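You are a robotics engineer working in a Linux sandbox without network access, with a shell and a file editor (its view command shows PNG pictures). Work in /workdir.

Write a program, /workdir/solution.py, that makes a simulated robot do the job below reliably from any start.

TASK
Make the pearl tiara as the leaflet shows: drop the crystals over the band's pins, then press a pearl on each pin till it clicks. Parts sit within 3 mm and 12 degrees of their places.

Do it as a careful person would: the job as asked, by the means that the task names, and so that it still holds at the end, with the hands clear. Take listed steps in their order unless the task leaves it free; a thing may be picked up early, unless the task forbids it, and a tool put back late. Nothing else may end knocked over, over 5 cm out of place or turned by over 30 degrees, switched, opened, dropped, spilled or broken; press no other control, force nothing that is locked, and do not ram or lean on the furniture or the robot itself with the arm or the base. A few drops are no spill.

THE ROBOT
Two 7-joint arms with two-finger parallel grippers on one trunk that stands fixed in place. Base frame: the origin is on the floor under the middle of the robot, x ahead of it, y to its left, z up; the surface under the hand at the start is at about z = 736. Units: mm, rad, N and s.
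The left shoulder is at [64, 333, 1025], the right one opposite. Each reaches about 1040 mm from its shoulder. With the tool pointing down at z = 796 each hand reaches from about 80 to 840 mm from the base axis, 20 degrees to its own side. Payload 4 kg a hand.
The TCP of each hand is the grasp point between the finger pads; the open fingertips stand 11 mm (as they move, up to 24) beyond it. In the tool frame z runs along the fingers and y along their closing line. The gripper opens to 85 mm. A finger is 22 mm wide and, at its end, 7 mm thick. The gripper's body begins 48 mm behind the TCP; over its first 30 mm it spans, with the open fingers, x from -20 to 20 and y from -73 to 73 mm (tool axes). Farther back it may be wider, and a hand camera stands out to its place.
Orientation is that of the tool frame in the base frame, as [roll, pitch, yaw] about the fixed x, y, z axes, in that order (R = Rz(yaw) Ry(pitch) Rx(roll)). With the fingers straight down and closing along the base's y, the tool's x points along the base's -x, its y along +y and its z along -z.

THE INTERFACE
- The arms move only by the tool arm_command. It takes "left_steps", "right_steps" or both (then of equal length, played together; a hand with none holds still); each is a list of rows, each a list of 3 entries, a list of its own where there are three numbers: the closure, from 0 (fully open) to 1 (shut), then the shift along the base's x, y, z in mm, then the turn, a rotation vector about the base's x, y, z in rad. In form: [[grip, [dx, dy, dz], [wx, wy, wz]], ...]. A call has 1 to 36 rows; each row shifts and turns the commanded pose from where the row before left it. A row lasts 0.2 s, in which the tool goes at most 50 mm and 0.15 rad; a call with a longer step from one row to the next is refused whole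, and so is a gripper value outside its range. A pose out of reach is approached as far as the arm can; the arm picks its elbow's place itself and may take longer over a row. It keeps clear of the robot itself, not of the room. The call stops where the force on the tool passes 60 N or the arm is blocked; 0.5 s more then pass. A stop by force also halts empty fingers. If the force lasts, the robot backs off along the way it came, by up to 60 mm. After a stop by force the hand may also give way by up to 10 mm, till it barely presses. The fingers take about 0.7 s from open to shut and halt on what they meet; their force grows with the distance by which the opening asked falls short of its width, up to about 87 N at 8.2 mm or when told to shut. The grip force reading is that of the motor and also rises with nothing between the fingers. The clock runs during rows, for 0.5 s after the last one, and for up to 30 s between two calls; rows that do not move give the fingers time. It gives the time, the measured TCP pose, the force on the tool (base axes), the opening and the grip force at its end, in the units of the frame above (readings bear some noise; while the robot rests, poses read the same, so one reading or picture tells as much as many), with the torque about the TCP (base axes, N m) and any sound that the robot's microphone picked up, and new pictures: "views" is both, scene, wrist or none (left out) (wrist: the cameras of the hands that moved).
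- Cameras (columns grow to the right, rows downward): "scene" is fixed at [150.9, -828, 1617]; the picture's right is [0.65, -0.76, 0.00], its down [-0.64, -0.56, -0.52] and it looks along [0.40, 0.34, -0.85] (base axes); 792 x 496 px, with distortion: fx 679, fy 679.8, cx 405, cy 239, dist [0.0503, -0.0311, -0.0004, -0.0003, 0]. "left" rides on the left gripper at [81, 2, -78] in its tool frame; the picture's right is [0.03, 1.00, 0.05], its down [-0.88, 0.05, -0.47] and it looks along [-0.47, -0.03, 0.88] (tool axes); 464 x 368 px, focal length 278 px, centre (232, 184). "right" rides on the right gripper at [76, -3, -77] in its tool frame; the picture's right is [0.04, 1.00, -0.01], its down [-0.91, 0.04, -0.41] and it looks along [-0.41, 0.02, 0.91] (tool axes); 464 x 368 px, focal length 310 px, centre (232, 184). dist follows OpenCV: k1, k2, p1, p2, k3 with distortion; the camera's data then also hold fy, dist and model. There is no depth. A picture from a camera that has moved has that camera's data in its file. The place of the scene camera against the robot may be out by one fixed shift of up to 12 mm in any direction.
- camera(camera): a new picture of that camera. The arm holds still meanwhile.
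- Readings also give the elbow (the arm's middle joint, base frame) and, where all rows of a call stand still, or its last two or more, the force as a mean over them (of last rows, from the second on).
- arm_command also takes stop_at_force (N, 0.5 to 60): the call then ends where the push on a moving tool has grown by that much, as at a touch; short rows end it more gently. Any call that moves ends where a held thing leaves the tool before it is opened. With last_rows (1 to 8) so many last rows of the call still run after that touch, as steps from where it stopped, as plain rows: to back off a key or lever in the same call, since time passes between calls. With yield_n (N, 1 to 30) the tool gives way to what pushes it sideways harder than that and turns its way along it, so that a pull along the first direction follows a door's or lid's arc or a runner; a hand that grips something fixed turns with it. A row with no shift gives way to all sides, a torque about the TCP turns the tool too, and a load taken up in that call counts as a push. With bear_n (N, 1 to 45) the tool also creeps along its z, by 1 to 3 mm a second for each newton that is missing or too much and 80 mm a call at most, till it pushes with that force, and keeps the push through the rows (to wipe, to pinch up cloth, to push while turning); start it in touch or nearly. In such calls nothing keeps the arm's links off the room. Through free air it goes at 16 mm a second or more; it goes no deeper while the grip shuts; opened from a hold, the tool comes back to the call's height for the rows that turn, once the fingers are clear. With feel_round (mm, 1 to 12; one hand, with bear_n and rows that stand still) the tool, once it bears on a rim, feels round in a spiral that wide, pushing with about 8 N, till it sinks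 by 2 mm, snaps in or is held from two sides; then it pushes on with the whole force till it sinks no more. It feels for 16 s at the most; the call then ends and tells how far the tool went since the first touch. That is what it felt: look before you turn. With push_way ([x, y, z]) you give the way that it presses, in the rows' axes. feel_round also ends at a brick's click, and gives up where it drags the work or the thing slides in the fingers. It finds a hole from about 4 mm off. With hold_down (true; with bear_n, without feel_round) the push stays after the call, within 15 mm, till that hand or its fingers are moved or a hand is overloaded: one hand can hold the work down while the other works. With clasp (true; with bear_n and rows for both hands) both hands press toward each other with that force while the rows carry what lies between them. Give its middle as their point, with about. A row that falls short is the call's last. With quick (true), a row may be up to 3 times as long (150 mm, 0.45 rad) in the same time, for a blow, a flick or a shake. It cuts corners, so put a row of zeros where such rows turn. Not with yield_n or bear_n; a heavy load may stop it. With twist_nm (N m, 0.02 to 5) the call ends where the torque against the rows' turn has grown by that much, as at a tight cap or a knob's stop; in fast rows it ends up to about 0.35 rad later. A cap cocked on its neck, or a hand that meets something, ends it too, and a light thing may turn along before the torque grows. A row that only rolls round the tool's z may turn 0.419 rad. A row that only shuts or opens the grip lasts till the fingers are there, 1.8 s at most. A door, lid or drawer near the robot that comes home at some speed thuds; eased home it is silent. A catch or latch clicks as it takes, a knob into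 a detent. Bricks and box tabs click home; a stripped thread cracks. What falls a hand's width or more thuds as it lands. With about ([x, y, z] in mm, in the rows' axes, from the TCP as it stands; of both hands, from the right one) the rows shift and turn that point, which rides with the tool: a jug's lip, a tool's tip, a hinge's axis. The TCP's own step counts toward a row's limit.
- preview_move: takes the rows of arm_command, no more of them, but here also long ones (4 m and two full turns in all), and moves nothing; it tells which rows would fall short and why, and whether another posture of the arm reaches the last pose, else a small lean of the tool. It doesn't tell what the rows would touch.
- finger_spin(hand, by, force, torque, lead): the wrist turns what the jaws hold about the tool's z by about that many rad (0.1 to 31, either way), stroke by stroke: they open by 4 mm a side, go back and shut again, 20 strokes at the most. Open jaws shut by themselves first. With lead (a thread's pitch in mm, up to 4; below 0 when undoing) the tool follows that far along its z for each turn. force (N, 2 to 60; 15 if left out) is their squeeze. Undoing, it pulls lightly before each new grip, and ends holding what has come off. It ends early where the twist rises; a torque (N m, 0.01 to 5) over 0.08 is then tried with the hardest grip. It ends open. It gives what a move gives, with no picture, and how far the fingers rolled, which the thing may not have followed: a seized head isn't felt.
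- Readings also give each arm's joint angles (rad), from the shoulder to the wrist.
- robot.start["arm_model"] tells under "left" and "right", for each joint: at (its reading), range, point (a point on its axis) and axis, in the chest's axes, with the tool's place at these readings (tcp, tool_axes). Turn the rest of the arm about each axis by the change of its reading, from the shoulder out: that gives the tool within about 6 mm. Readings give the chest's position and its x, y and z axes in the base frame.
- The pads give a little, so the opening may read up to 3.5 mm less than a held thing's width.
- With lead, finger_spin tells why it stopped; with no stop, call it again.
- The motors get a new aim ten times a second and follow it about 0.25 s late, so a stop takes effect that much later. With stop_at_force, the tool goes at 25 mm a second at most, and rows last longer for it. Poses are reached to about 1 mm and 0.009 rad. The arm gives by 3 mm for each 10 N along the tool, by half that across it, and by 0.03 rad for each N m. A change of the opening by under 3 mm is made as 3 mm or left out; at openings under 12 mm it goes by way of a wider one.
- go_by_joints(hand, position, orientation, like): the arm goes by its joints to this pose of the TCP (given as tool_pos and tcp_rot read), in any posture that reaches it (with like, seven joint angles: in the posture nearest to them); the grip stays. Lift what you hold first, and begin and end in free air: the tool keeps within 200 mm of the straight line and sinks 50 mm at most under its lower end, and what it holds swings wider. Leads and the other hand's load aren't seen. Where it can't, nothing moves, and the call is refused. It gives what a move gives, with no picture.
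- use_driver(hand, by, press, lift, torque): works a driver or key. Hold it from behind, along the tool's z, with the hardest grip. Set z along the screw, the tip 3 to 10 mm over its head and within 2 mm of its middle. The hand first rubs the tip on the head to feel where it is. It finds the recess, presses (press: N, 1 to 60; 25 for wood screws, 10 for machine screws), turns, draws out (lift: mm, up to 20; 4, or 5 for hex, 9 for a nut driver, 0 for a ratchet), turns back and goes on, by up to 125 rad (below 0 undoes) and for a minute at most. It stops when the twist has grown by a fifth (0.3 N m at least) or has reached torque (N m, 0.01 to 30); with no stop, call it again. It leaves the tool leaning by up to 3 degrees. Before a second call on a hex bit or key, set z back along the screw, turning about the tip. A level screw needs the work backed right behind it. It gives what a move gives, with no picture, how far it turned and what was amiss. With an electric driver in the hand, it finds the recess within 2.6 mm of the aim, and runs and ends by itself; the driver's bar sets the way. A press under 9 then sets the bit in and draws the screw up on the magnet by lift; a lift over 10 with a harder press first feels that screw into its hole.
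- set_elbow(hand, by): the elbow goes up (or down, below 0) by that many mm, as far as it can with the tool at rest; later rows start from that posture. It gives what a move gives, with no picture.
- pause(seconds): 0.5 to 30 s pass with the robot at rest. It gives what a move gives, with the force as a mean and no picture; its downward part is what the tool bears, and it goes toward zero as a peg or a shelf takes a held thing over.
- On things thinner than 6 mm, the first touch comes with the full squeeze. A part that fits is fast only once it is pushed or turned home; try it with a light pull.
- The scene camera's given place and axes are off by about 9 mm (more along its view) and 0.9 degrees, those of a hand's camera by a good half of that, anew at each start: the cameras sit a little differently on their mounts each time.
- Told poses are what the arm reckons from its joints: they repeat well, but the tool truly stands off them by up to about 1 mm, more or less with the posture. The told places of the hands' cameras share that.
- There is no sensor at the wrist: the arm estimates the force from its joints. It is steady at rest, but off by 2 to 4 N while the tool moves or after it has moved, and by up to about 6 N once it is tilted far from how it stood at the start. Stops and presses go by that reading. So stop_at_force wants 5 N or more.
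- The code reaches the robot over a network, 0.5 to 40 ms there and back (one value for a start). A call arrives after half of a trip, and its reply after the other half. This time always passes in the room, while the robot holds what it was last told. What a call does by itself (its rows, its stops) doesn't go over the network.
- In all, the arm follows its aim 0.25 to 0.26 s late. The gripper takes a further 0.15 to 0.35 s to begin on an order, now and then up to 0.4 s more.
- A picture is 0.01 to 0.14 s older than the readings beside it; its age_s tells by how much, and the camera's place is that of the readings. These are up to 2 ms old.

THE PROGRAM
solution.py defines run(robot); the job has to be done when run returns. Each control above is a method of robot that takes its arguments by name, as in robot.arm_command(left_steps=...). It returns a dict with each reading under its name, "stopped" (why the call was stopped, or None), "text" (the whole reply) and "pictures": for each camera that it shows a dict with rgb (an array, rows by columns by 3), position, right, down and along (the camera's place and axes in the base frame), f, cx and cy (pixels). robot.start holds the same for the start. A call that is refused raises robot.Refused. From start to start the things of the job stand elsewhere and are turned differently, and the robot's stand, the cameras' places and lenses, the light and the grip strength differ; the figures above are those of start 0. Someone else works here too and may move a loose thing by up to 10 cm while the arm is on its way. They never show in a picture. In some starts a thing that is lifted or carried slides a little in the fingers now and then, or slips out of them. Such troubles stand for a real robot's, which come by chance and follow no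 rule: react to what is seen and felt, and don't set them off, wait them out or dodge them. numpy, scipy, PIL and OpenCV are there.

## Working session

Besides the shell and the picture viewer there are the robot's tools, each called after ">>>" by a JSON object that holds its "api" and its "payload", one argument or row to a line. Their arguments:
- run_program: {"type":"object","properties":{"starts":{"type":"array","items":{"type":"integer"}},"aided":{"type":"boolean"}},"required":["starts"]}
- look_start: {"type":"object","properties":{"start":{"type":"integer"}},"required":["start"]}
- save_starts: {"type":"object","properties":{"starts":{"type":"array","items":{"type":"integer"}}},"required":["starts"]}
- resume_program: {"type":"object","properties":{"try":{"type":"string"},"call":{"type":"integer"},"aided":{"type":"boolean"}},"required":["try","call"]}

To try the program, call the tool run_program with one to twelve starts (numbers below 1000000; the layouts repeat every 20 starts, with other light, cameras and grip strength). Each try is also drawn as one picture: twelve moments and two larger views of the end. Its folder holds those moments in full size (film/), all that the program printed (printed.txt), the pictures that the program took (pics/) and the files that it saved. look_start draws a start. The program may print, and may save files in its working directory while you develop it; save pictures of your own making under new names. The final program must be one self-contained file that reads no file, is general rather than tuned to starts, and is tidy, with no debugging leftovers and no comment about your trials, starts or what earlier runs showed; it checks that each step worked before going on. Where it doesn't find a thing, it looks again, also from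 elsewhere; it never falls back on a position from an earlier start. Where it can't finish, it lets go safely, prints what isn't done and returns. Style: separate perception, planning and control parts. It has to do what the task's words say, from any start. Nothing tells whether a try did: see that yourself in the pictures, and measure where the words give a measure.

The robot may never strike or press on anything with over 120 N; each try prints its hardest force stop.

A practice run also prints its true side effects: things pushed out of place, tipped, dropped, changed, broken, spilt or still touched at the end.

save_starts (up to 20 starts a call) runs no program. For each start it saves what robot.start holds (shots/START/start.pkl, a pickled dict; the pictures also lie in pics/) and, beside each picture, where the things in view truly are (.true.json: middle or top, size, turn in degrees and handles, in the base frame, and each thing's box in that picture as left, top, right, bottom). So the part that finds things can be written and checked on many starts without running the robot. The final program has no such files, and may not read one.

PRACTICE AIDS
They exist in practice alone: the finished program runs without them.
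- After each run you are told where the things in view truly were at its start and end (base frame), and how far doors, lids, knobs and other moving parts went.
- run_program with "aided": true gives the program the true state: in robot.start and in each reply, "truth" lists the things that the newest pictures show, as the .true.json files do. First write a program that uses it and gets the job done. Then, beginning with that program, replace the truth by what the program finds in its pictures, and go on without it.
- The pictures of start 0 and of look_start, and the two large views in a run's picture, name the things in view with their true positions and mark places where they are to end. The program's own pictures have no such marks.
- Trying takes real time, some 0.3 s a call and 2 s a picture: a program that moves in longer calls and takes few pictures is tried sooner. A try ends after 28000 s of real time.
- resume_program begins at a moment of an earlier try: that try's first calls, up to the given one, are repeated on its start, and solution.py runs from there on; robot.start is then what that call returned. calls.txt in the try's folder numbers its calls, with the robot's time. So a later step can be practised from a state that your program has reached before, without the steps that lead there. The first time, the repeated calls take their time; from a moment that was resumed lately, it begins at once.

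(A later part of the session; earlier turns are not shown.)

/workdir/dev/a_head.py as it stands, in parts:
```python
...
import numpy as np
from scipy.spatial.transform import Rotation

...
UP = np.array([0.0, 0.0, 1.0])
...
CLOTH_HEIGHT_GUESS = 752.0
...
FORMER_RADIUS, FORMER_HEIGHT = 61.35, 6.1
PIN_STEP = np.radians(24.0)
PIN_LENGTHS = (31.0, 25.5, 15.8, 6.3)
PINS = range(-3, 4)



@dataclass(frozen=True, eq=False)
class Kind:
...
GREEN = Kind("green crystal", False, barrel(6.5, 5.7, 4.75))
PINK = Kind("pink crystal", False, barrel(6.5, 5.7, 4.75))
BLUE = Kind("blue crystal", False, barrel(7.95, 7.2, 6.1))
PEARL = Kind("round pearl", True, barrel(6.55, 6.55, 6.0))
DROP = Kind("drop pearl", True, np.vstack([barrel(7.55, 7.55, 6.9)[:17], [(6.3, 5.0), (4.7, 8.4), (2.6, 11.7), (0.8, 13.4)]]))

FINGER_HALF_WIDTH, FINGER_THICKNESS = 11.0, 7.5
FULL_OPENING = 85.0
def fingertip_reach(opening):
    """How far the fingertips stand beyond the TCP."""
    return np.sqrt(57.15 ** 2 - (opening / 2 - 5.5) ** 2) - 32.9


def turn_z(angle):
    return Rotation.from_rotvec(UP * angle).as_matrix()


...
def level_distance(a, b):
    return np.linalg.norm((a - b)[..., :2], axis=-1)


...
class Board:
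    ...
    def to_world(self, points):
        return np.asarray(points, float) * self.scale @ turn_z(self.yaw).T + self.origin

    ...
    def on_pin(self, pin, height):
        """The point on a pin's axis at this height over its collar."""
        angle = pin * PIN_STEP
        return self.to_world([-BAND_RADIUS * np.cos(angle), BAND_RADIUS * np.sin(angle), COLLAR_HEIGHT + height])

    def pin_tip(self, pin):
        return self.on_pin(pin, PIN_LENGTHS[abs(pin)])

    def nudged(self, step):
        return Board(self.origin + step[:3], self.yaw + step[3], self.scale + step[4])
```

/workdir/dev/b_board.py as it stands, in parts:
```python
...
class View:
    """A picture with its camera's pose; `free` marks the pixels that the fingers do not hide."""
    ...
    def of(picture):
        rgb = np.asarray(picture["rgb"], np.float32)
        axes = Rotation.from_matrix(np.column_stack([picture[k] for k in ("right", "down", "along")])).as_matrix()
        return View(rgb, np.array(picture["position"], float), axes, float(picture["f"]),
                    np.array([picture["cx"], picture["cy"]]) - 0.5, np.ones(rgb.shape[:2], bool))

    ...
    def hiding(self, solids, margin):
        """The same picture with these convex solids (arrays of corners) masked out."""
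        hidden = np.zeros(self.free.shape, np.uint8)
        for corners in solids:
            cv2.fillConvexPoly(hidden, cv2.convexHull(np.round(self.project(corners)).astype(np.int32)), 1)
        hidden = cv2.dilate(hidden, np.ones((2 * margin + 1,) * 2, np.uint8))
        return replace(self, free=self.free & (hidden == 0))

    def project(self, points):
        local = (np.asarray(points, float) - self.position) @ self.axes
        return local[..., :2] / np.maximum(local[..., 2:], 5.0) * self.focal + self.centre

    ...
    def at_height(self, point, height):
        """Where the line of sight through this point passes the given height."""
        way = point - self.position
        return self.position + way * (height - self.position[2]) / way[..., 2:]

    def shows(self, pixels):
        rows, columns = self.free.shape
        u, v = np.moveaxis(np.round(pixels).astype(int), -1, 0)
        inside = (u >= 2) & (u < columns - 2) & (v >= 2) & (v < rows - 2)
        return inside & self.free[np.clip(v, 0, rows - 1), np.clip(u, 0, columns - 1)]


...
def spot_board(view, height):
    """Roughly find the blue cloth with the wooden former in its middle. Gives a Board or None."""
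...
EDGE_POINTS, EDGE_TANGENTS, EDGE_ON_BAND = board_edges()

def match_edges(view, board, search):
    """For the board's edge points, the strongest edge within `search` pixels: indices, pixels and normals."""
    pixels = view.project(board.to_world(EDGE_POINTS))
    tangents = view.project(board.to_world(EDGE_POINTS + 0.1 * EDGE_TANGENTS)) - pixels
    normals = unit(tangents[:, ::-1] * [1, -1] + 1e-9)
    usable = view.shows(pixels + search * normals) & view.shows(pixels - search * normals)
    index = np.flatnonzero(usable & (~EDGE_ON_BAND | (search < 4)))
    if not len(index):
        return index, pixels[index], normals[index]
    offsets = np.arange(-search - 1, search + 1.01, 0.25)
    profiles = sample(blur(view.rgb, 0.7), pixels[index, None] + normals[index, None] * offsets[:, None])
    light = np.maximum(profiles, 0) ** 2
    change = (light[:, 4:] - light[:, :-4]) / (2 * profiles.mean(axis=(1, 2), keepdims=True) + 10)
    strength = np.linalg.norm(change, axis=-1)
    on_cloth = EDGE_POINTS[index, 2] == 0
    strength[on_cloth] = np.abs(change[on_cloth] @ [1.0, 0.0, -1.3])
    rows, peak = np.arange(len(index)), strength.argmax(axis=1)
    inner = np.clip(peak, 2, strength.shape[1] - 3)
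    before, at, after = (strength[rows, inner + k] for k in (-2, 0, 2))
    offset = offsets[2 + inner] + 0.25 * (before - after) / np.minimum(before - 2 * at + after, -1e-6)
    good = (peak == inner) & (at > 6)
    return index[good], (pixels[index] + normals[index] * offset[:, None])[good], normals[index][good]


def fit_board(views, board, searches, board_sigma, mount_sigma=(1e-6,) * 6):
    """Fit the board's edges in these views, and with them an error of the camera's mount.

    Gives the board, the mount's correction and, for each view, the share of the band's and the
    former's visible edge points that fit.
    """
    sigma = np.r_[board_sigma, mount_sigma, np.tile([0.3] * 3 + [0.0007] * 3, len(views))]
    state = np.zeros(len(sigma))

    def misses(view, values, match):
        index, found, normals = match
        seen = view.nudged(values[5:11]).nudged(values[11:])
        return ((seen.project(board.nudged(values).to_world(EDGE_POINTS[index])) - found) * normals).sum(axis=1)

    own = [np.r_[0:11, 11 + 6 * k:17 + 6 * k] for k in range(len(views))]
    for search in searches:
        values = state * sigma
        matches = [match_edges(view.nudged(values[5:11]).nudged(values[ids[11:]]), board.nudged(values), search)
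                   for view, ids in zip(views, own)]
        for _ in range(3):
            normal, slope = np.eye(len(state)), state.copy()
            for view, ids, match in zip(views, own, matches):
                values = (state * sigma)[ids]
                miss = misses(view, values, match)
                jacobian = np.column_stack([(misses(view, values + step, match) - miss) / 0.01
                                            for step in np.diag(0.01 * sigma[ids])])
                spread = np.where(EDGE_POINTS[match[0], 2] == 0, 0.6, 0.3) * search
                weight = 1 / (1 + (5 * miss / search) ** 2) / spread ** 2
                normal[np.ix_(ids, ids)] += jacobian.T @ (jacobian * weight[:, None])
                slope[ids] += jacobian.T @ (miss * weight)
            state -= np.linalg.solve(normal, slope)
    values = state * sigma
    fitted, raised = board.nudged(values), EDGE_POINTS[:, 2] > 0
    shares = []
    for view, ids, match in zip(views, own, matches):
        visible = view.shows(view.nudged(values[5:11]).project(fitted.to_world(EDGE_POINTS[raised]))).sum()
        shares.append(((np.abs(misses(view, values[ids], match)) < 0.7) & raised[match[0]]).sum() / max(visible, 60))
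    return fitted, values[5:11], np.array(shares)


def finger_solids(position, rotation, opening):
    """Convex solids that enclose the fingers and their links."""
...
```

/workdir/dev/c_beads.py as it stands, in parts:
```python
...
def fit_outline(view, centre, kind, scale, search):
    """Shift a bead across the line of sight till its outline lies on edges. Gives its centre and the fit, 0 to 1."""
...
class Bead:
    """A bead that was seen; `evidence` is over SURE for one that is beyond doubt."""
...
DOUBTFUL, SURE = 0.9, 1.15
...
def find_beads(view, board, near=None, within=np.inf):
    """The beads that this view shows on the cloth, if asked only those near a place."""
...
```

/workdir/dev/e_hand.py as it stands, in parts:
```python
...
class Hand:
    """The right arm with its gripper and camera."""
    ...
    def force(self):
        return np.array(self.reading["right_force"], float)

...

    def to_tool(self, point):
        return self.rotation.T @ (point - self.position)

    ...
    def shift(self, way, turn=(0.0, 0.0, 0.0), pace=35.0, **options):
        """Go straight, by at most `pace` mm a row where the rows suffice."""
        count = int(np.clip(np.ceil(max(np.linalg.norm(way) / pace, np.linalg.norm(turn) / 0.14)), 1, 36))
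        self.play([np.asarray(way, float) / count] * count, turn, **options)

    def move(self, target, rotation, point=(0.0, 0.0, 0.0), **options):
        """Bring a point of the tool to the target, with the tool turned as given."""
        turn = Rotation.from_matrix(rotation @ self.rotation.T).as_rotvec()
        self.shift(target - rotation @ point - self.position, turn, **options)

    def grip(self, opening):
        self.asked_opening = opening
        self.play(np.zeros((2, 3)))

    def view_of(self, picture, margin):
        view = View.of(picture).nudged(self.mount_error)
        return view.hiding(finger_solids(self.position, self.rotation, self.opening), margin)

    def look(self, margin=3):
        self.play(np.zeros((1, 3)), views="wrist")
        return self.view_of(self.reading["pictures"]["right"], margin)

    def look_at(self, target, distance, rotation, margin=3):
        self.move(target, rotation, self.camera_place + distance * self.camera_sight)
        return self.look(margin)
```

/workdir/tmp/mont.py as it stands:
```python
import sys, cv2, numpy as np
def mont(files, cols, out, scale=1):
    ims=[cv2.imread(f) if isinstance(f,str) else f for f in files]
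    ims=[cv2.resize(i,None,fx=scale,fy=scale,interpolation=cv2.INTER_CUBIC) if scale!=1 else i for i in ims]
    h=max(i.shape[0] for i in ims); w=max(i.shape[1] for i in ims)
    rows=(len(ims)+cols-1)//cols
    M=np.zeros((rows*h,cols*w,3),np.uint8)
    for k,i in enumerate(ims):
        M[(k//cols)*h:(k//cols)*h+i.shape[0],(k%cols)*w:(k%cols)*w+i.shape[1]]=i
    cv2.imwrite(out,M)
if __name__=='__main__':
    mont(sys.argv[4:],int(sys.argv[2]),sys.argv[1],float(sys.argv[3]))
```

```bash
cd /workdir && tail -60 solution.py; cat runs/007_start0/out.txt | head -80; ls runs/007_start0 runs/007_start0/pics | head -50
```

```text
import pickle, sys
np.set_printoptions(precision=2,suppress=True,linewidth=200)
_out=open('out.txt','w',buffering=1)
_N=[0]
def dbg(*a): print(f'[{_N[0]}]',*[round(float(x),2) if isinstance(x,(float,np.floating)) else x for x in a],file=_out)
class Spy:
    def __init__(s,r): s._r=r; s.start=r.start; s.Refused=r.Refused; s._f=open('log.pks','wb'); pickle.dump((0,'start',{},r.start),s._f)
    def __getattr__(s,n):
        def f(**k):
            o=getattr(s._r,n)(**k); _N[0]+=1; pickle.dump((_N[0],n,k,o),s._f); s._f.flush(); return o
        return f
def extra(h): return [l for l in h.reading['text'].split('\n') if not l.startswith(('left','right_','right joints','chest','time'))]
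def setup(robot):
    h=Hand(Spy(robot)); rad=np.radians
    b=spot_board(h.view_of(robot.start['pictures']['right'],12),752)
    v=h.look_at(b.origin,330,tool_rotation(b.yaw),12); b=spot_board(v,752)
    b,_,q=fit_board([v],b,(12,8,5,3,2),(10,10,.01,.1,.05)); V=[v]
    for yaw,lean,d,t in ((0,0,190,(0,-110,0)),(0,20,170,(-15,0,10)),(-20,0,170,(-15,0,10)),(60,-12,170,(-15,0,10)),(130,0,170,(-15,0,10)),(90,20,170,(-15,0,10)),(0,0,190,(0,110,0))):
        V.append(h.look_at(b.to_world(t),d,tool_rotation(rad(yaw),rad(lean)),12))
    b,h.mount_error,q=fit_board(V,b,(20,12,7,4,3,2,1.5),(10,10,10,.05,.05),(6,6,8,.015,.015,.015))
    dbg(b,h.mount_error*[1,1,1,1e3,1e3,1e3],q)
    return h,b
def pick(h,b,xy,R,squeeze):
    P=np.r_[xy,b.origin[2]+5];tip=fingertip_reach(14);h.asked_opening=23
    h.move(P+60*UP,R,[0,0,tip]);h.move(P+22*UP,R,[0,0,tip]);v=h.look()
    bead=find_beads(v,b,P,10)[0];dbg('bead',bead.kind.name,bead.centre,bead.evidence)
    h.move(bead.centre,R,[0,0,tip-bead.kind.foot+1.5],pace=8)
    h.grip(2*bead.kind.radius-squeeze);v=h.look(0)
    c,f=fit_outline(v,bead.centre,bead.kind,b.scale,2.0);c=v.at_height(c,bead.centre[2]);held=h.to_tool(c);dbg('held',held,f,'pre',h.to_tool(bead.centre),h.opening,h.reading['right_gripper_force'])
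    h.shift(60*UP,pace=15)
    return bead.kind,held
def stage(h,b,kind,held,pin,R):
    tip=b.pin_tip(pin);P=tip+unit((b.origin-tip)*[1,1,0])*30;P[2]=b.origin[2]+60
    h.move(P,R,held,pace=25);P[2]=tip[2]+kind.foot+5;h.move(P,R,held,pace=15);v=h.look(0)
    c,f=fit_outline(v,h.to_world(held),kind,b.scale,2.0);held=h.to_tool(v.at_height(c,h.to_world(held)[2]));dbg('staged',held,f)
    b2,_,q=fit_board([v],b,(3,2,1.5),(2,2,2,.01,1e-6));dbg('local',b2.pin_tip(pin)-tip,q)
    return b2,held
def run(robot):
    h,b=setup(robot)
    for xy,pin,sq,depth in (((481,-635),1,4,7),((493,-392),3,6,2.5)):
        R=tool_rotation(b.yaw+np.radians(90-24*pin))
        kind,held=pick(h,b,xy,R,sq); b2,held=stage(h,b,kind,held,pin,R)
        top=b2.pin_tip(pin)+kind.foot*UP
        for off in ((0,0),(.6,0),(-.6,0),(0,.6),(0,-.6),(1.2,0),(-1.2,0),(0,1.2),(0,-1.2),(0,1.8),(0,-1.8),(1.8,0),(-1.8,0),(0,0)):
            T=top+R@np.r_[off,0]
            h.move(T+5*UP,R,held,pace=10);h.move(T+2*UP,R,held,pace=2);e0=R.T@(h.to_world(held)-top);f0=h.force
            h.shift(-(2+depth)*UP,pace=.6,stop_at_force=7)
            dbg(off,'from',e0,'to',R.T@(h.to_world(held)-top),'dF',R.T@(h.force-f0),h.stopped,h.opening,[e for e in extra(h) if 'stopped' not in e])
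            h.shift((top[2]+5-h.to_world(held)[2])*UP,pace=3)
        v=h.look(0);c,f=fit_outline(v,h.to_world(held),kind,b.scale,2.0);dbg('after',h.to_tool(v.at_height(c,h.to_world(held)[2])),f)
        h.move(top+2*UP,R,held,pace=2);f0=h.force
        if kind.is_pearl:
            for k in range(18):
                h.shift(-1*UP,pace=.5);dbg('press',R.T@(h.to_world(held)-top),R.T@(h.force-f0),extra(h))
                if h.force[2]>25: break
        else: h.shift(-12*UP,pace=1,stop_at_force=7)
        h.look(0);h.grip(20);h.look(0);h.shift(40*UP,pace=10);h.look()
    dbg(h.reading.keys())
[16] Board(origin=array([ 529.47, -513.47,  746.49]), yaw=np.float64(-0.15446640934302644), scale=np.float64(1.0014540763167405)) [ 1.69  2.13  0.42 17.09  7.19 -1.03] [0.9  0.95 0.97 0.97 0.96 0.97 0.89 0.9 ]
[19] bead green crystal [ 481.72 -635.12  751.25] 1.92
[22] held [-0.91 -0.1  20.85] 0.74 pre [-0.36  0.23 20.85] 12.8 31.7
[26] staged [-0.24 -0.48 20.85] 0.49
[26] local [ 0.15  0.   -0.34] [0.85]
[29] (0, 0) from [ 0.19 -0.27 -2.79] to [-0.01 -0.02  6.81] dF [ 0.75 -0.13  0.6 ] False 12.8 []
[33] (0.6, 0) from [ 1.16  0.08 -1.99] to [1.39 0.19 7.91] dF [0.11 0.17 2.  ] False 12.8 []
[37] (-0.6, 0) from [-0.84 -0.24 -1.69] to [-0.37 -0.03  7.71] dF [-1.5   0.26 -0.1 ] False 12.8 []
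[41] (0, 0.6) from [-0.36  1.37 -2.29] to [-0.04  1.07  6.71] dF [ 0.49  0.4  -0.8 ] False 12.8 []
[45] (0, -0.6) from [-0.96 -0.56 -2.29] to [-0.37  0.28  7.11] dF [-0.46 -0.53  0.  ] False 12.8 []
[49] (1.2, 0) from [ 1.82  0.21 -1.19] to [0.74 0.42 7.41] dF [ 0.95 -0.73 -0.2 ] False 12.8 []
[53] (-1.2, 0) from [-1.71 -0.04 -1.89] to [-1.68 -0.18  0.51] dF [ 0.62 -0.52 -0.2 ] True 12.8 []
[57] (0, 1.2) from [ 0.49  0.54 -1.89] to [0.57 0.85 6.71] dF [ 0.78 -0.27 -0.6 ] False 12.8 []
[61] (0, -1.2) from [-0.2  -1.63 -2.39] to [-0.5  -2.27  0.31] dF [ 0.05  0.44 -0.5 ] True 12.8 []
[65] (0, 1.8) from [ 0.04  0.61 -2.49] to [0.49 1.02 6.41] dF [-0.57 -1.06 -0.6 ] False 12.8 []
[69] (0, -1.8) from [ 0.57 -1.98 -2.19] to [ 0.19 -2.52  0.51] dF [-0.88  1.04 -0.9 ] True 12.8 []
[73] (1.8, 0) from [ 1.92  0.15 -2.09] to [ 1.45 -0.02  6.71] dF [ 0.33 -1.52 -0.8 ] False 12.8 []
[77] (-1.8, 0) from [-1.83  0.34 -1.39] to [-1.9  -0.33  0.31] dF [ 0.03 -0.14  0.3 ] True 12.8 []
[81] (0, 0) from [ 0.05 -0.48 -1.89] to [-0.2  -0.66  0.11] dF [-0.5  -0.04 -1.2 ] True 12.8 []
[83] after [-0.73 -0.22 20.85] 0.57
[93] bead round pearl [ 493.23 -392.07  752.5 ] 1.96
[96] held [-0.15  0.08 19.6 ] 0.67 pre [-0.23  0.1  19.6 ] 13.2 50.0
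[100] staged [-0.49  0.18 19.6 ] 0.6
[100] local [-1.45 -0.22 -0.14] [0.81]
[103] (0, 0) from [ 0.44 -0.64 -2.32] to [ 0.36 -0.14  2.38] dF [0.28 0.75 0.2 ] False 13.2 []
[107] (0.6, 0) from [ 0.61 -0.2  -2.23] to [ 0.58 -0.01  2.07] dF [-0.74  0.79  0.  ] False 13.2 []
[111] (-0.6, 0) from [-0.28 -0.55 -1.72] to [-0.26 -0.65  2.28] dF [ 0.74  0.42 -1.2 ] False 13.2 []
[115] (0, 0.6) from [-1.71  0.52 -2.02] to [-0.65  0.1   3.08] dF [-0.38 -0.16  0.5 ] False 13.2 []
[119] (0, -0.6) from [ 0.17 -0.65 -2.32] to [-0.1  -0.38  2.18] dF [-0.01  1.92  0.  ] False 13.2 []
[123] (1.2, 0) from [ 0.97 -0.11 -2.02] to [ 1.29 -0.06  2.68] dF [-1.53 -0.55 -0.1 ] False 13.2 []
[127] (-1.2, 0) from [-1.34 -0.24 -2.72] to [-1.5  -0.16  0.58] dF [-0.1   0.59 -5.2 ] False 13.2 []
[131] (0, 1.2) from [ 0.65  1.36 -1.92] to [0.55 1.14 2.38] dF [ 1.15 -0.83  0.  ] False 13.2 []
[135] (0, -1.2) from [-0.43 -0.88 -2.92] to [-0.3  -1.06  0.58] dF [ 0.13 -0.79 -4.  ] False 13.2 []
[139] (0, 1.8) from [ 0.06  1.73 -1.42] to [-0.08  1.3   3.18] dF [ 0.51 -0.63 -0.2 ] False 13.2 []
[143] (0, -1.8) from [ 0.38 -2.25 -1.82] to [ 0.08 -2.39  0.48] dF [ 0.33  0.46 -4.2 ] False 13.2 []
[147] (1.8, 0) from [ 1.49 -0.25 -2.62] to [1.51 0.02 0.58] dF [ 0.62 -0.1  -1.9 ] False 13.2 []
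[151] (-1.8, 0) from [-1.63  0.05 -2.12] to [-1.83  0.02  0.58] dF [ 0.71  0.01 -4.7 ] False 13.2 []
[155] (0, 0) from [ 0.26 -0.36 -1.82] to [-0.7  -0.11  2.48] dF [ 0.66 -0.3  -0.8 ] False 13.2 []
[157] after [-0.65  0.46 19.6 ] 0.59
[159] press [-0.3  -0.05 -0.92] [0.3  0.66 0.1 ] []
[160] press [-0.32  0.05  0.28] [ 0.88  0.85 -0.3 ] []
[161] press [-0.37 -0.26  1.28] [ 0.15  0.33 -0.5 ] []
[162] press [-0.09 -0.11  2.18] [ 0.51 -0.02 -0.5 ] []
[163] press [-0.2  -0.03  3.38] [ 0.29 -0.56 -0.2 ] []
[164] press [-0.38 -0.2   4.28] [ 0.21 -1.28 -0.3 ] []
[165] press [-0.39 -0.16  4.68] [ 0.44 -0.84 -1.  ] []
[166] press [-0.39 -0.16  4.78] [ 0.74 -0.79 -2.9 ] []
[167] press [-0.57 -0.29  4.78] [ 1.18 -0.42 -5.  ] []
[168] press [-0.85 -0.07  4.98] [ 0.7 -1.2 -6.8] []
[169] press [-0.87 -0.05  4.98] [ 0.23 -0.77 -8.2 ] []
[170] press [-0.8  -0.13  5.08] [  0.49  -0.53 -10.2 ] []
[171] press [-0.88 -0.24  5.08] [  0.87  -0.37 -12.2 ] []
[172] press [-0.99 -0.16  5.18] [  1.41   0.03 -14.1 ] []
[173] press [-0.8   0.19  6.28] [  1.71   0.07 -14.6 ] ['heard: snap']
[174] press [-0.79  0.09  6.28] [  2.87   1.07 -16.7 ] []
[175] press [-0.89  0.07  6.28] [  3.53   1.38 -19.  ] []
[176] press [-0.93  0.05  6.28] [  2.78   0.35 -20.3 ] []
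[181] dict_keys(['stopped', 'text', 'time', 'left_tool_pos', 'left_tcp_rot', 'left_force', 'left_mean force', 'left_moment', 'left_grip_width', 'left_gripper_force', 'left_joint angles', 'left_elbow', 'right_tool_pos', 'right_tcp_rot', 'right_force', 'right_mean force', 'right_moment', 'right_grip_width', 'right_gripper_force', 'right_joint angles', 'right_elbow', "right joints allow a turn about the tool's z of", 'chest position', 'chest axes', 'truth', 'pictures'])
runs/007_start0:
calls.txt
film
film.png
log.pks
out.txt
pics
printed.txt
solution.py

runs/007_start0/pics:
000_left.json
000_left.png
000_right.json
000_right.png
000_scene.json
000_scene.png
002_right.json
002_right.png
004_right.json
004_right.png
007_right.json
007_right.png
009_right.json
009_right.png
012_right.json
012_right.png
014_right.json
014_right.png
017_right.json
017_right.png
019_right.json
019_right.png
023_right.json
023_right.png
026_right.json
026_right.png
031_right.json
031_right.png
102_right.json
102_right.png
106_right.json
106_right.png
108_right.json
108_right.png
110_right.json
110_right.png
114_right.json
114_right.png
117_right.json
```

View /workdir/start0/pics/000_scene.png

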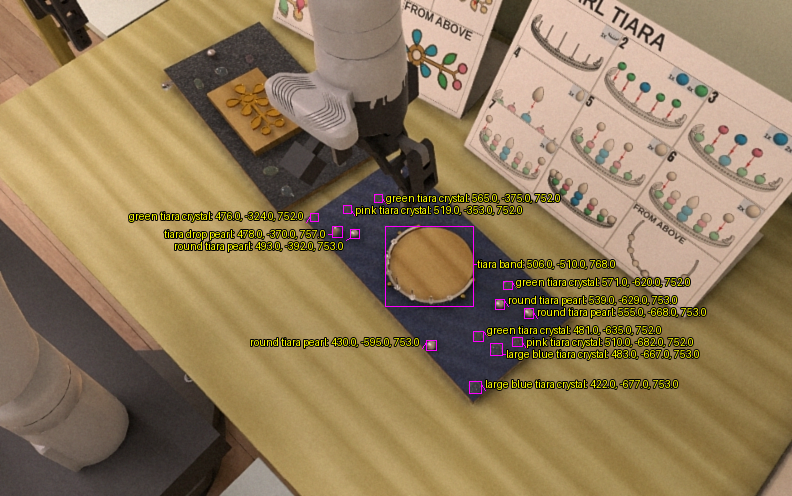

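```bash
cd /workdir && cat > tmp/logs.py <<'E'
import pickle
def load(d):
    L=[];f=open(f'/workdir/runs/{d}/log.pks','rb')
    while True:
        try: L.append(pickle.load(f))
        except Exception: break
    return L
E
cat > tmp/t1.py <<'E'
exec(open('/workdir/tmp/common.py').read())
from logs import load
L=load('007_start0')
ims=[]
for n,name,k,o in L:
    if n>16 and o.get('pictures') and 'right' in o['pictures']:
        im=np.array(o['pictures']['right']['rgb'])[...,::-1].copy();cv2.putText(im,str(n),(5,20),0,.7,(0,255,255),2);ims.append(im)
print(len(ims));mont(ims[:12],4,'/workdir/tmp/a.png')
E
python3 tmp/t1.py; cat runs/007_start0/printed.txt | tail -30
```

```text
14
```

View /workdir/tmp/a.png

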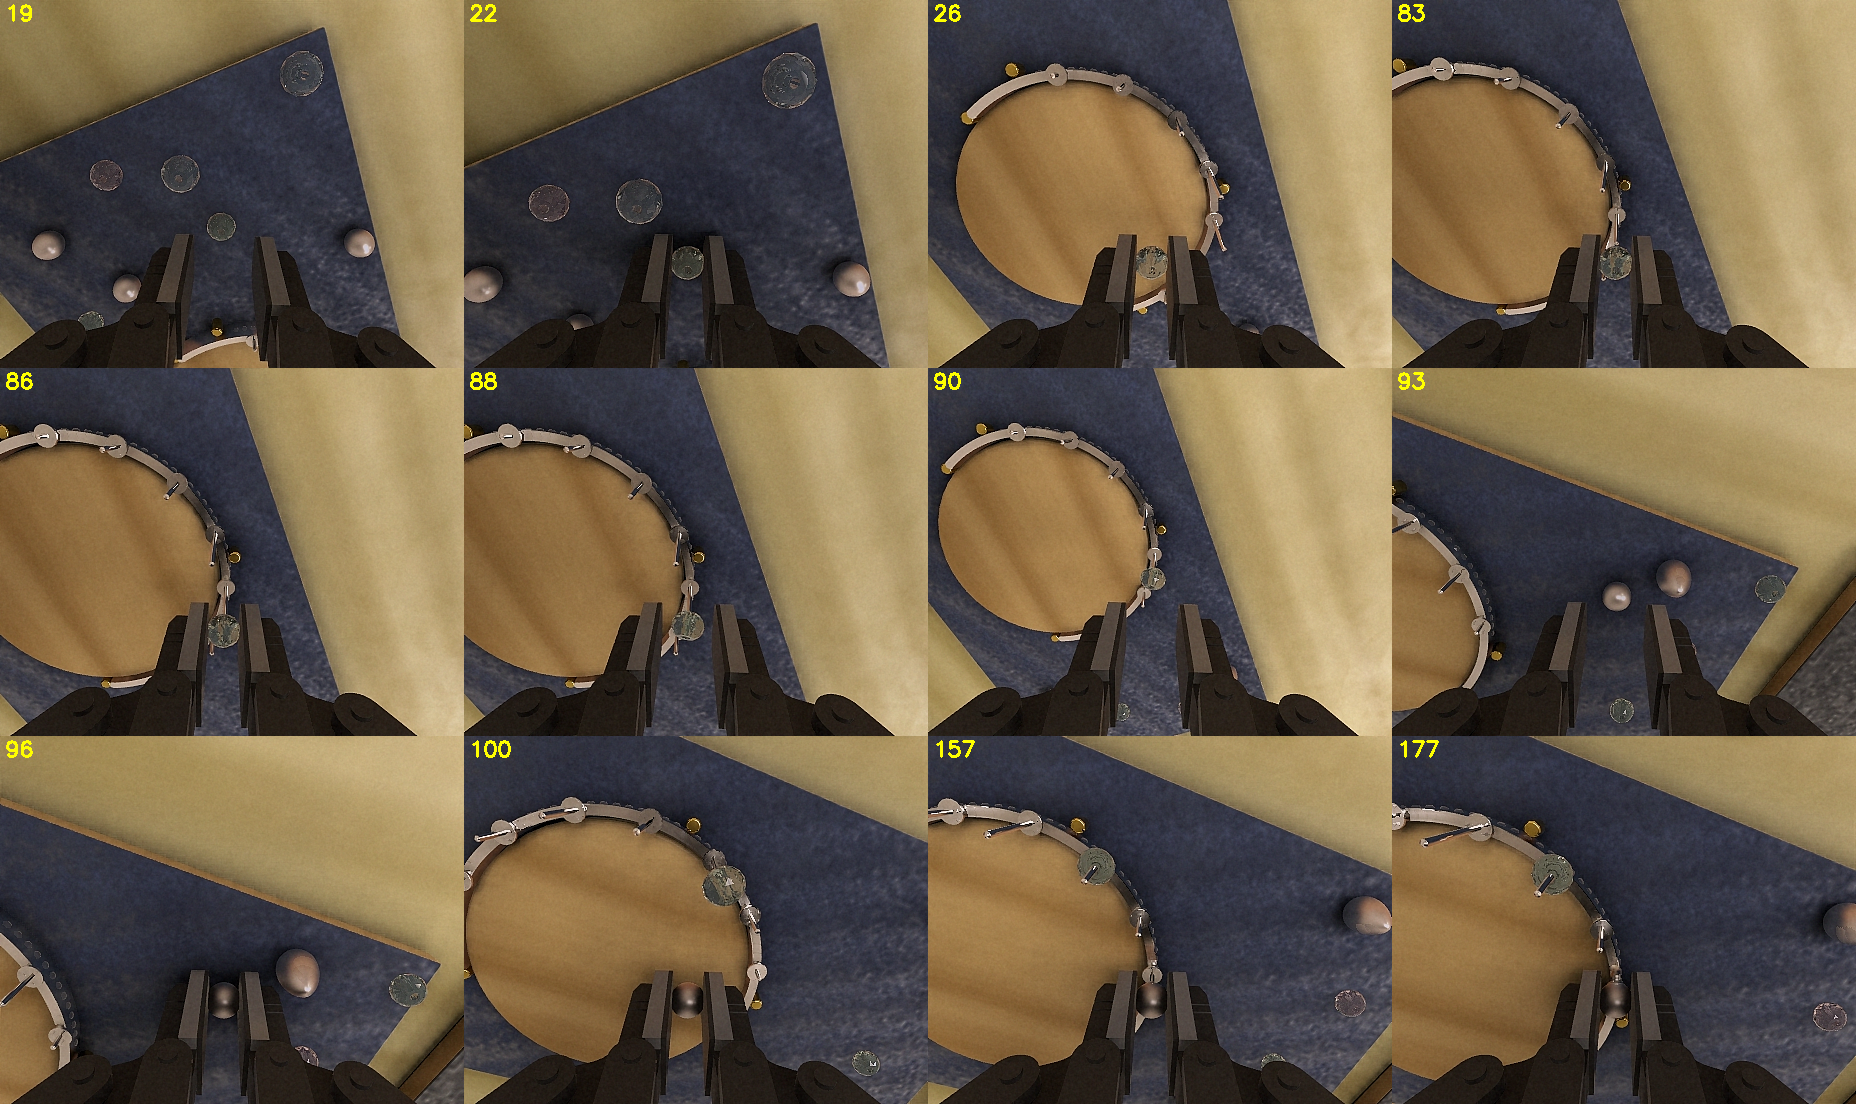

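```bash
cd /workdir && cat > tmp/t1.py <<'E'
exec(open('/workdir/tmp/common.py').read())
from logs import load
L=load('007_start0')
for n,name,k,o in L[172:]:
    print(n,o['time'],o['right_tool_pos'],o['right_force'],o['right_grip_width'],o["right joints allow a turn about the tool's z of"],np.sum([r[1] for r in k['right_steps']],axis=0))
print(L[53][3]['text'][:200]); print(L[53][3]['stopped'])
for n in (52,53,54,55): o=L[n][3];print(n,o['right_tool_pos'],o['right_force'],np.sum([r[1] for r in L[n][2]['right_steps']],axis=0))
print(L[181][3]['truth'][:3])
E
python3 tmp/t1.py
```

```text
172 225.0 [518.2, -450.2, 784.5] [-0.8, 0.7, 12.7] 13.2 [1.222, -6.283] [ 0.  0. -1.]
173 225.9 [518.0, -449.9, 783.4] [-1.1, 0.7, 13.2] 13.2 [1.222, -6.283] [ 0.  0. -1.]
174 226.9 [518.0, -450.0, 783.4] [-2.4, 1.5, 15.3] 13.2 [1.222, -6.283] [ 0.  0. -1.]
175 227.8 [518.1, -450.0, 783.4] [-3.1, 1.7, 17.6] 13.2 [1.222, -6.283] [ 0.  0. -1.]
176 228.7 [518.1, -450.0, 783.4] [-2.2, 0.8, 18.9] 13.2 [1.222, -6.283] [ 0.  0. -1.]
177 229.5 [518.1, -450.0, 783.4] [-2.2, 0.8, 18.8] 13.2 [1.222, -6.283] [0. 0. 0.]
178 231.7 [517.5, -449.7, 783.4] [0.5, -0.5, -0.6] 19.6 [1.222, -6.283] [0. 0. 0.]
179 232.4 [517.5, -449.7, 783.5] [0.5, -0.6, -0.9] 19.6 [1.222, -6.283] [0. 0. 0.]
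180 233.7 [517.0, -449.9, 813.8] [0.3, -1.7, -1.5] 19.6 [1.222, -6.283] [ 0.  0. 40.]
181 234.4 [517.0, -449.9, 813.8] [0.2, -1.7, -1.3] 19.6 [1.222, -6.283] [0. 0. 0.]
time: 79.4
left_tool_pos: [375.6, -14.3, 1020.0]
left_tcp_rot: [3.141, 0.0, 3.138]
left_force: [0.3, 0.1, -1.9]
left_moment: [-0.02, 0.03, -0.06]
left_grip_width: 85.2
left_gripper_force: 0.1
left_joi
stopped in row 10 (right hand): the force on the tool changed by as much as was asked; the commanded pose now lies on the row's line, as far along as the tool got
52 [475.8, -477.1, 810.6] [-2.0, 0.3, -0.8] [-0.3  0.6 -2.7]
53 [475.9, -477.2, 808.2] [-1.9, -0.5, -0.6] [ 0.  0. -9.]
54 [475.4, -476.4, 814.3] [-1.6, -0.7, -2.3] [0.  0.  5.5]
55 [473.9, -477.5, 813.1] [-0.7, -1.1, -1.7] [-1.6 -1.3 -0.6]
[{'name': 'green tiara crystal', 'centre': [565.0, -375.0, 752.0], 'size': [13.0, 13.0, 10.0], 'yaw': -177.0, 'tilt': 0, 'foot_top_z': [747.0, 756.0]}, {'name': 'green tiara crystal', 'centre': [571.0, -620.0, 752.0], 'size': [13.0, 13.0, 10.0], 'yaw': 111.0, 'tilt': 0, 'foot_top_z': [747.0, 756.0]}, {'name': 'pink tiara crystal', 'centre': [511.0, -682.0, 752.0], 'size': [13.0, 13.0, 10.0], 'yaw': 65.0, 'tilt': 0, 'foot_top_z': [747.0, 756.0]}]
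```

```bash
cd /workdir && python3 - <<'E'
import re
s=open('dev/a_head.py').read()
s=s.replace("from scipy.spatial.transform import Rotation","from scipy.spatial import ConvexHull\nfrom scipy.spatial.transform import Rotation")
s=s.replace("PINS = range(-3, 4)\n\n\n\n","PINS = range(-3, 4)\n\n\n")
s=s.replace("FINGER_HALF_WIDTH, FINGER_THICKNESS =","""LEAFLET = (
    (GREEN, -2), (GREEN, -1), (BLUE, 0), (GREEN, 1), (GREEN, 2),
    (PINK, -1), (BLUE, 0), (PINK, 1),
    (DROP, 0),
    (PEARL, -1), (PEARL, 1), (PEARL, -2), (PEARL, 2), (PEARL, -3), (PEARL, 3),
)

FINGER_HALF_WIDTH, FINGER_THICKNESS =""")
open('dev/a_head.py','w').write(s)
s=open('dev/b_board.py').read()
s=s.replace("def match_edges(view, board, search):","def match_edges(view, board, search, edges):")
s=s.replace("index = np.flatnonzero(usable & (~EDGE_ON_BAND | (search < 4)))","index = np.flatnonzero(usable & edges & (~EDGE_ON_BAND | (search < 4)))")
s=s.replace("mount_sigma=(1e-6,) * 6):","mount_sigma=(1e-6,) * 6, edges=True):")
s=s.replace("board.nudged(values), search)","board.nudged(values), search, edges)")
s=s.replace("board.nudged(values), EDGE_POINTS[:, 2] > 0","board.nudged(values), edges & (EDGE_POINTS[:, 2] > 0)")
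open('dev/b_board.py','w').write(s)
E
cat > dev/d_plan.py <<'E'
# ======================================================================================
# Planning
# ======================================================================================

SHOULDER = np.array([60.0, -335.0, 1025.0])
WRIST_BEHIND_TCP, WRIST_REACH = 310.0, 720.0
LEAST_YAW = np.radians(-22.0)
TIP_CLEARANCE, GRIP_PLAY = 1.1, 6.0


def tool_rotation(yaw, lean=0.0):
    """Fingers down, leaning forward about their closing line, then turned about the vertical."""
    return turn_z(yaw) @ Rotation.from_rotvec([0.0, -lean, 0.0]).as_matrix() @ np.diag([-1.0, 1.0, -1.0])


def overreach(position, rotation):
    return max(np.linalg.norm(position - WRIST_BEHIND_TCP * rotation[:, 2] - SHOULDER) - WRIST_REACH, 0.0)


@dataclass(frozen=True)
class Grasp:
    """How a bead is taken; `point` is where its centre lies in the tool frame."""
    bead: Bead
    yaw: float
    lean: float
    point: np.ndarray
    cost: float

    @property
    def rotation(self):
        return tool_rotation(self.yaw, self.lean)


def grasp_point(kind, scale, lean):
    """The place between the fingers for a bead's centre at which their lower corners just clear the cloth."""
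    forward = np.clip(20 * lean, -4.5, 4.5)
    rise = kind.foot * scale - TIP_CLEARANCE - (FINGER_HALF_WIDTH - abs(forward)) * abs(np.sin(lean))
    return np.array([forward, 0.0, fingertip_reach(2 * kind.radius) - rise / np.cos(lean)])


def plan_grasp(bead, board, obstacles):
    """The yaw and lean within reach that keep the fingers clear of the obstacles (points)."""
    opening = 2 * bead.kind.radius * board.scale + GRIP_PLAY
    hulls = [ConvexHull(solid).equations for solid in finger_solids(np.zeros(3), np.eye(3), opening)]
    obstacles = obstacles[level_distance(obstacles, bead.centre) < 50]
    grasps = []
    for lean in np.radians(np.arange(-9, 19, 3)):
        point = grasp_point(bead.kind, board.scale, lean)
        for yaw in LEAST_YAW + np.radians(np.arange(0, 180, 5)):
            rotation = tool_rotation(yaw, lean)
            position = bead.centre - rotation @ point
            local = (obstacles - position) @ rotation
            clearance = min((local @ hull[:, :3].T + hull[:, 3]).max(axis=1).min(initial=6.0) for hull in hulls)
            cost = 0.3 * (6.0 - clearance) ** 2 + 2 * overreach(position + 20 * UP, rotation) + 25 * abs(lean) + 0.5 * abs(yaw - 0.8)
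            grasps.append(Grasp(bead, yaw, lean, point, cost))
    return min(grasps, key=lambda grasp: grasp.cost)


def placing_rotation(band, pin, lean):
    """The tool's turn at a pin: one finger inside the band and one outside."""
    tolerance = np.radians(12.0)
    radial = band.yaw + np.pi / 2 - pin * PIN_STEP
    return tool_rotation(max((radial - LEAST_YAW + tolerance) % np.pi - tolerance, 0.0) + LEAST_YAW, lean)


E
cat >> dev/c_beads.py <<'E'
def surface(bead, scale):
    """Points on a bead's surface."""
    angles = np.arange(24)[:, None] * np.pi / 12
    radii, heights = (bead.kind.profile[::2] * scale).T
    return bead.centre + np.stack([radii * np.cos(angles), radii * np.sin(angles), heights + 0 * angles], axis=-1).reshape(-1, 3)


@dataclass(frozen=True)
class Tiara:
    """The band, which has some play in its jig, and the (kind, pin) pairs that are on it, in their order."""
    band: Board
    mounted: tuple = ()

    def seat(self, kind, pin):
        """Where the centre of the next bead on this pin comes to lie."""
        return self.band.on_pin(pin, kind.foot + sum(below.height for below, on in self.mounted if on == pin))

    def beads(self):
        return [Bead(kind, Tiara(self.band, self.mounted[:count]).seat(kind, pin), np.inf)
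                for count, (kind, pin) in enumerate(self.mounted)]

    def solids(self):
        """The pins and their beads, each as points on its surface."""
        corners = np.array([(1, 0, 0), (0, 1, 0), (-1, 0, 0), (0, -1, 0)])
        pins = [(np.linspace(self.band.on_pin(pin, 0.0), self.band.pin_tip(pin), 8)[:, None] + corners).reshape(-1, 3) for pin in PINS]
        return pins + [surface(bead, self.band.scale) for bead in self.beads()]

    def refitted(self, view):
        """The tiara as this view shows it, and the share of the band's edges that fit."""
        view = view.hiding(self.solids(), 1)
        fits = [fit_board([view], replace(self.band, yaw=self.band.yaw + turn), (3, 2, 1.5), (1.5, 1.5, 0.5, 0.02, 1e-6), edges=EDGE_ON_BAND)
                for turn in (0.0, -0.025, 0.025)]
        band, _, shares = max(fits, key=lambda fit: fit[2][0])
        return replace(self, band=band), shares[0]


E
python3 - <<'E'
s=open('/workdir/dev/e_hand.py').read()
s=s.replace('''    def grip(self, opening):''','''    def ease_down(self, target, point):
        """Come down the last few mm onto the target in short steps that take the sideways error out."""
        for step, height in enumerate((3.0, 1.5, 0.0, 1.0, 0.0, 1.0, 0.0, 1.0, 0.0)):
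            self.shift((target + height * UP - self.to_world(point)) * (0.7, 0.7, 1.0), pace=2.0)
            if step >= 2 and level_distance(target, self.to_world(point)) < 0.35:
                return

    def grip(self, opening):''')
s=s.replace('''    def to_tool(self''','''    def heard(self, sound):
        return any(line.startswith("heard") and sound in line for line in self.reading["text"].splitlines())

    def to_tool(self''')
open('/workdir/dev/e_hand.py','w').write(s)
E
cat > dev/f_job.py <<'E'
class Setback(Exception):
    """A step did not work out."""


class Job:
    def __init__(self, robot):
        self.start = robot.start
        self.hand = Hand(robot)
        self.board = self.tiara = self.grasp = None
        self.loose = []

    # ---- finding the board ----

    def board_guesses(self):
        yield spot_board(self.hand.view_of(self.start["pictures"]["right"], 12), CLOTH_HEIGHT_GUESS)
        yield spot_board(View.of(self.start["pictures"]["scene"]), CLOTH_HEIGHT_GUESS)
        for x, y in ((620, -450), (620, -250), (620, -650), (450, -450)):
            view = self.hand.look_at(np.array([x, y, CLOTH_HEIGHT_GUESS]), 420, tool_rotation(0.0), 12)
            yield spot_board(view, CLOTH_HEIGHT_GUESS)

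    def find_board(self):
        hand = self.hand
        for guess in filter(None, self.board_guesses()):
            overview = hand.look_at(guess.origin, 380, tool_rotation(0.0), 12)
            board = spot_board(overview, CLOTH_HEIGHT_GUESS)
            dbg('guess',guess,board)
            if board is None:
                continue
            if level_distance(board.origin, guess.origin) > 60:
                overview = hand.look_at(board.origin, 380, tool_rotation(0.0), 12)
            board, _, shares = fit_board([overview], board, (12, 8, 5, 3, 2), (10, 10, 0.01, 0.1, 0.05))
            dbg('overview',board,shares)
            if shares[0] < 0.35:
                continue
            views = [overview] + [hand.look_at(board.to_world(target), distance, tool_rotation(*np.radians((yaw, lean))), 12)
                                  for yaw, lean, distance, target in CALIBRATION_LOOKS]
            board, error, shares = fit_board(views, board, (20, 12, 7, 4, 3, 2, 1.5), (10, 10, 10, 0.05, 0.05), (6, 6, 8, 0.015, 0.015, 0.015))
            dbg('calib',board,error*[1,1,1,1e3,1e3,1e3],shares)
            if np.median(shares) > 0.6:
                self.board, self.tiara, hand.mount_error = board, Tiara(board), error
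                for view in (views[1], views[-1]):
                    self.note_beads(view.nudged(error))
                return
        raise Setback("the tiara's board was not found")

    # ---- moving ----

    def travel(self, target, rotation, point):
        """Bring a point of the tool to the target by way of a height that clears the tiara."""
        hand = self.hand
        safe = self.board.origin[2] + 95.0
        goal = target - rotation @ point
        if hand.position[2] < safe - 3:
            hand.shift((safe - hand.position[2]) * UP, pace=15.0)
        if goal[2] < safe:
            hand.move(np.r_[goal[:2], safe], rotation, pace=25.0)
        hand.move(goal, rotation, pace=15.0)

    # ---- finding beads ----

    def note_beads(self, view, near=None, within=np.inf):
        """Bring the list of loose beads up to date with this view. Gives the beads that it shows."""
        seen = find_beads(view, self.board, near, within)
        def unseen(bead):
            return not view.shows(view.project(surface(bead, 1.3))).all() or (near is not None and level_distance(bead.centre, near) > within - 3)
        self.loose = seen + [bead for bead in self.loose if unseen(bead) and all(level_distance(bead.centre, new.centre) > 9 for new in seen)]
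        dbg('seen',len(seen),'loose',len(self.loose),sorted((b.kind.name[:2],round(float(b.evidence),1)) for b in self.loose))
        return seen

    def grasp_for(self, bead):
        others = [surface(other, self.board.scale) for other in self.loose if other is not bead]
        return plan_grasp(bead, self.board, np.vstack(others + self.tiara.solids() + [self.board.to_world(EDGE_POINTS[EDGE_POINTS[:, 2] > 0])]))

    def best_grasp(self, kind, beads):
        grasps = [self.grasp_for(bead) for bead in beads if bead.kind is kind]
        return min(grasps, key=lambda grasp: (grasp.bead.evidence < SURE, grasp.cost), default=None)

    def scan(self, spot, rotation, distance):
        self.travel(spot, rotation, self.hand.camera_place + distance * self.hand.camera_sight)
        return self.note_beads(self.hand.look())

    def choose(self, kind):
        for yaw, lean, distance, target in SEARCH_LOOKS:
            grasp = self.best_grasp(kind, self.loose)
            if grasp:
                return grasp
            self.scan(self.board.to_world(target), tool_rotation(*np.radians((yaw, lean))), distance)
        raise Setback(f"no {kind.name} was found")

    def pick(self, kind):
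        hand, scale = self.hand, self.board.scale
        width = 2 * kind.radius * scale
        grasp = self.choose(kind)
        dbg('pick',kind.name,grasp.bead.centre,'yaw',np.degrees(grasp.yaw),'lean',np.degrees(grasp.lean),'cost',grasp.cost)
        hand.asked_opening = width + GRIP_PLAY
        self.travel(grasp.bead.centre + 24 * UP, grasp.rotation, grasp.point)
        seen = self.note_beads(hand.look(), grasp.bead.centre, 45.0)
        bead = next((bead for bead in seen if bead.kind is kind and level_distance(bead.centre, grasp.bead.centre) < 4), None)
        if bead is None:
            raise Setback(f"the {kind.name} was no longer at its place")
        dbg('close',bead.centre-grasp.bead.centre,bead.evidence)
        hand.move(bead.centre + 4 * UP, grasp.rotation, grasp.point, pace=3.0, stop_at_force=8)
        if hand.stopped:
            raise Setback(f"the fingers met something above the {kind.name}")
        hand.ease_down(bead.centre, grasp.point)
        dbg('at',hand.to_tool(bead.centre)-grasp.point,hand.force)
        hand.grip(width - (7.0 if kind.is_pearl else 5.0))
        if not width - 3.0 < hand.opening < width + 1.5:
            hand.grip(width + GRIP_PLAY)
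            raise Setback(f"the fingers missed the {kind.name}")
        self.grasp = replace(grasp, bead=bead, point=hand.to_tool(bead.centre) * (1, 0, 1))
        dbg('gripped',hand.opening-width,hand.reading['right_gripper_force'],hand.force,self.grasp.point,'seen',*self.held_offset(hand.look(0)))
        self.loose.remove(bead)

    def held_offset(self, view):
        hand, grasp = self.hand, self.grasp
        expected = hand.to_world(grasp.point)
        centre, fit = fit_outline(view, expected, grasp.bead.kind, self.board.scale, 3.0)
        return hand.to_tool(view.at_height(centre, expected[2])) - grasp.point, fit

    def inspect(self, rotation):
        hand = self.hand
        point = self.grasp.point
        sight = rotation @ (point - hand.camera_place)
        hand.move(self.tiara.band.to_world((0, 0, FORMER_HEIGHT)) + sight / sight[2] * 58, rotation, point, pace=25.0)
        view = hand.look(0)
        tiara, share = self.tiara.refitted(view)
        dbg('band',tiara.band.origin-self.board.origin,np.degrees(tiara.band.yaw-self.board.yaw),share)
        if share > 0.4:
            self.tiara = tiara
        return view

    def rise(self):
        self.hand.shift((self.board.origin[2] + 90 - self.hand.position[2]) * UP, pace=10.0)

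    def mount(self, kind, pin):
        hand, scale = self.hand, self.board.scale
        width = 2 * kind.radius * scale
        rotation = placing_rotation(self.tiara.band, pin, self.grasp.lean)
        for offset in ((0, 0), (0, 0), (1.2, 0), (-1.2, 0), (0, 1.2), (0, -1.2)):
            self.rise()
            view = self.inspect(rotation)
            dbg('staged',hand.opening-width,*self.held_offset(view))
            if hand.opening < width - 3.5:
                raise Setback("slipped")
            point = self.grasp.point + (*offset, 0)
            entry = self.tiara.band.pin_tip(pin) + kind.foot * scale * UP
            seat = self.tiara.seat(kind, pin)
            hand.move(np.r_[entry[:2], hand.to_world(point)[2]], rotation, point, pace=15.0)
            hand.move(entry + 6 * UP, rotation, point, pace=8.0)
            hand.ease_down(entry + 1.5 * UP, point)
            e0=rotation.T@(hand.to_world(point)-entry)
            hand.shift((seat[2] + (0.0 if kind.is_pearl else 1.5) - hand.to_world(point)[2]) * UP, pace=0.7, stop_at_force=7)
            dbg('insert',pin,offset,e0,rotation.T@(hand.to_world(point)-entry),entry[2]-seat[2],hand.force,hand.stopped)
            if entry[2] - hand.to_world(point)[2] > 3.0:
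                break
        else:
            raise Setback("did not go on")
        if kind.is_pearl:
            for _ in range(15):
                if hand.heard("snap") or hand.force[2] > 48:
                    break
                hand.shift(-2.5 * UP, pace=1.0)
            dbg('pressed',rotation.T@(hand.to_world(point)-seat),hand.force,hand.heard('snap'))
            hand.shift(0.35 * hand.force[2] * UP, pace=3.0)
            dbg('eased',rotation.T@(hand.to_world(point)-seat),hand.force)
        hand.grip(width + GRIP_PLAY)
        self.rise()
        self.tiara = replace(self.tiara, mounted=self.tiara.mounted + ((kind, pin),))
        view = self.inspect(rotation)
        seat = self.tiara.beads()[-1].centre
        centre, fit = fit_outline(view, seat, kind, scale, 2.0)
        dbg('check',centre-seat,fit)

    def make(self):
        self.find_board()
        for kind, pin in LEAFLET:
            for attempt in range(4):
                try:
                    self.pick(kind)
                    self.mount(kind, pin)
                    break
                except Setback as setback:
                    dbg('SETBACK',setback)


BAND_LOOK = (-15, 0, 10)
CALIBRATION_LOOKS = ((0, 0, 200, (0, -125, 0)), (0, 20, 170, BAND_LOOK), (-20, 0, 175, BAND_LOOK), (60, -12, 175, BAND_LOOK),
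                     (130, 0, 175, BAND_LOOK), (90, 20, 170, BAND_LOOK), (0, 0, 200, (0, 125, 0)))
SEARCH_LOOKS = tuple((yaw, 0, 210, (x, y, 0)) for yaw, x in ((0, -20), (0, 30), (90, 0)) for y in (-125, 125))


E
cat > dev/x_log.py <<'E'
import pickle, sys
np.set_printoptions(precision=2,suppress=True,linewidth=200,legacy='1.25')
_out=open('out.txt','w',buffering=1)
_N=[0]
def dbg(*a): print(f'[{_N[0]}]',*[round(float(x),2) if isinstance(x,(float,np.floating)) else x for x in a],file=_out)
class Spy:
    def __init__(s,r): s._r=r; s.start=r.start; s.Refused=r.Refused; s._f=open('log.pks','wb'); pickle.dump((0,'start',{},r.start),s._f)
    def __getattr__(s,n):
        def f(**k):
            o=getattr(s._r,n)(**k); _N[0]+=1; pickle.dump((_N[0],n,k,o),s._f); s._f.flush()
            x=[l[:110] for l in o['text'].split('\n') if not l.startswith(('left','right_','right joints','chest','time'))]
            if x: dbg('   ##',x)
            return o
        return f
def run(robot):
    Job(Spy(robot)).make()
E
cat dev/[a-f]_*.py dev/x_log.py > solution.py; python3 -c "
import numpy;print(numpy.__version__)"; cd /tmp && python3 /workdir/solution.py; df -h /workdir | tail -1
```

```text
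2.3.5
/dev/vda        252G  1.7G   80G   3% /
```

```bash
cd /workdir && ls dev && wc -l solution.py && grep -c "class Tiara" solution.py && grep -c "def ease_down" solution.py && grep -c "^LEAFLET" solution.py && ls runs
```

```text
a_head.py
b_board.py
c_beads.py
d_plan.py
e_hand.py
f_job.py
x_log.py
x_setup.py
xlib.py
821 solution.py
1
1
1
002_start0
003_start0
004_start0
004_start13
004_start17
004_start18
004_start2
004_start4
004_start7
004_start9
005_start0
006_start0
007_start0
```

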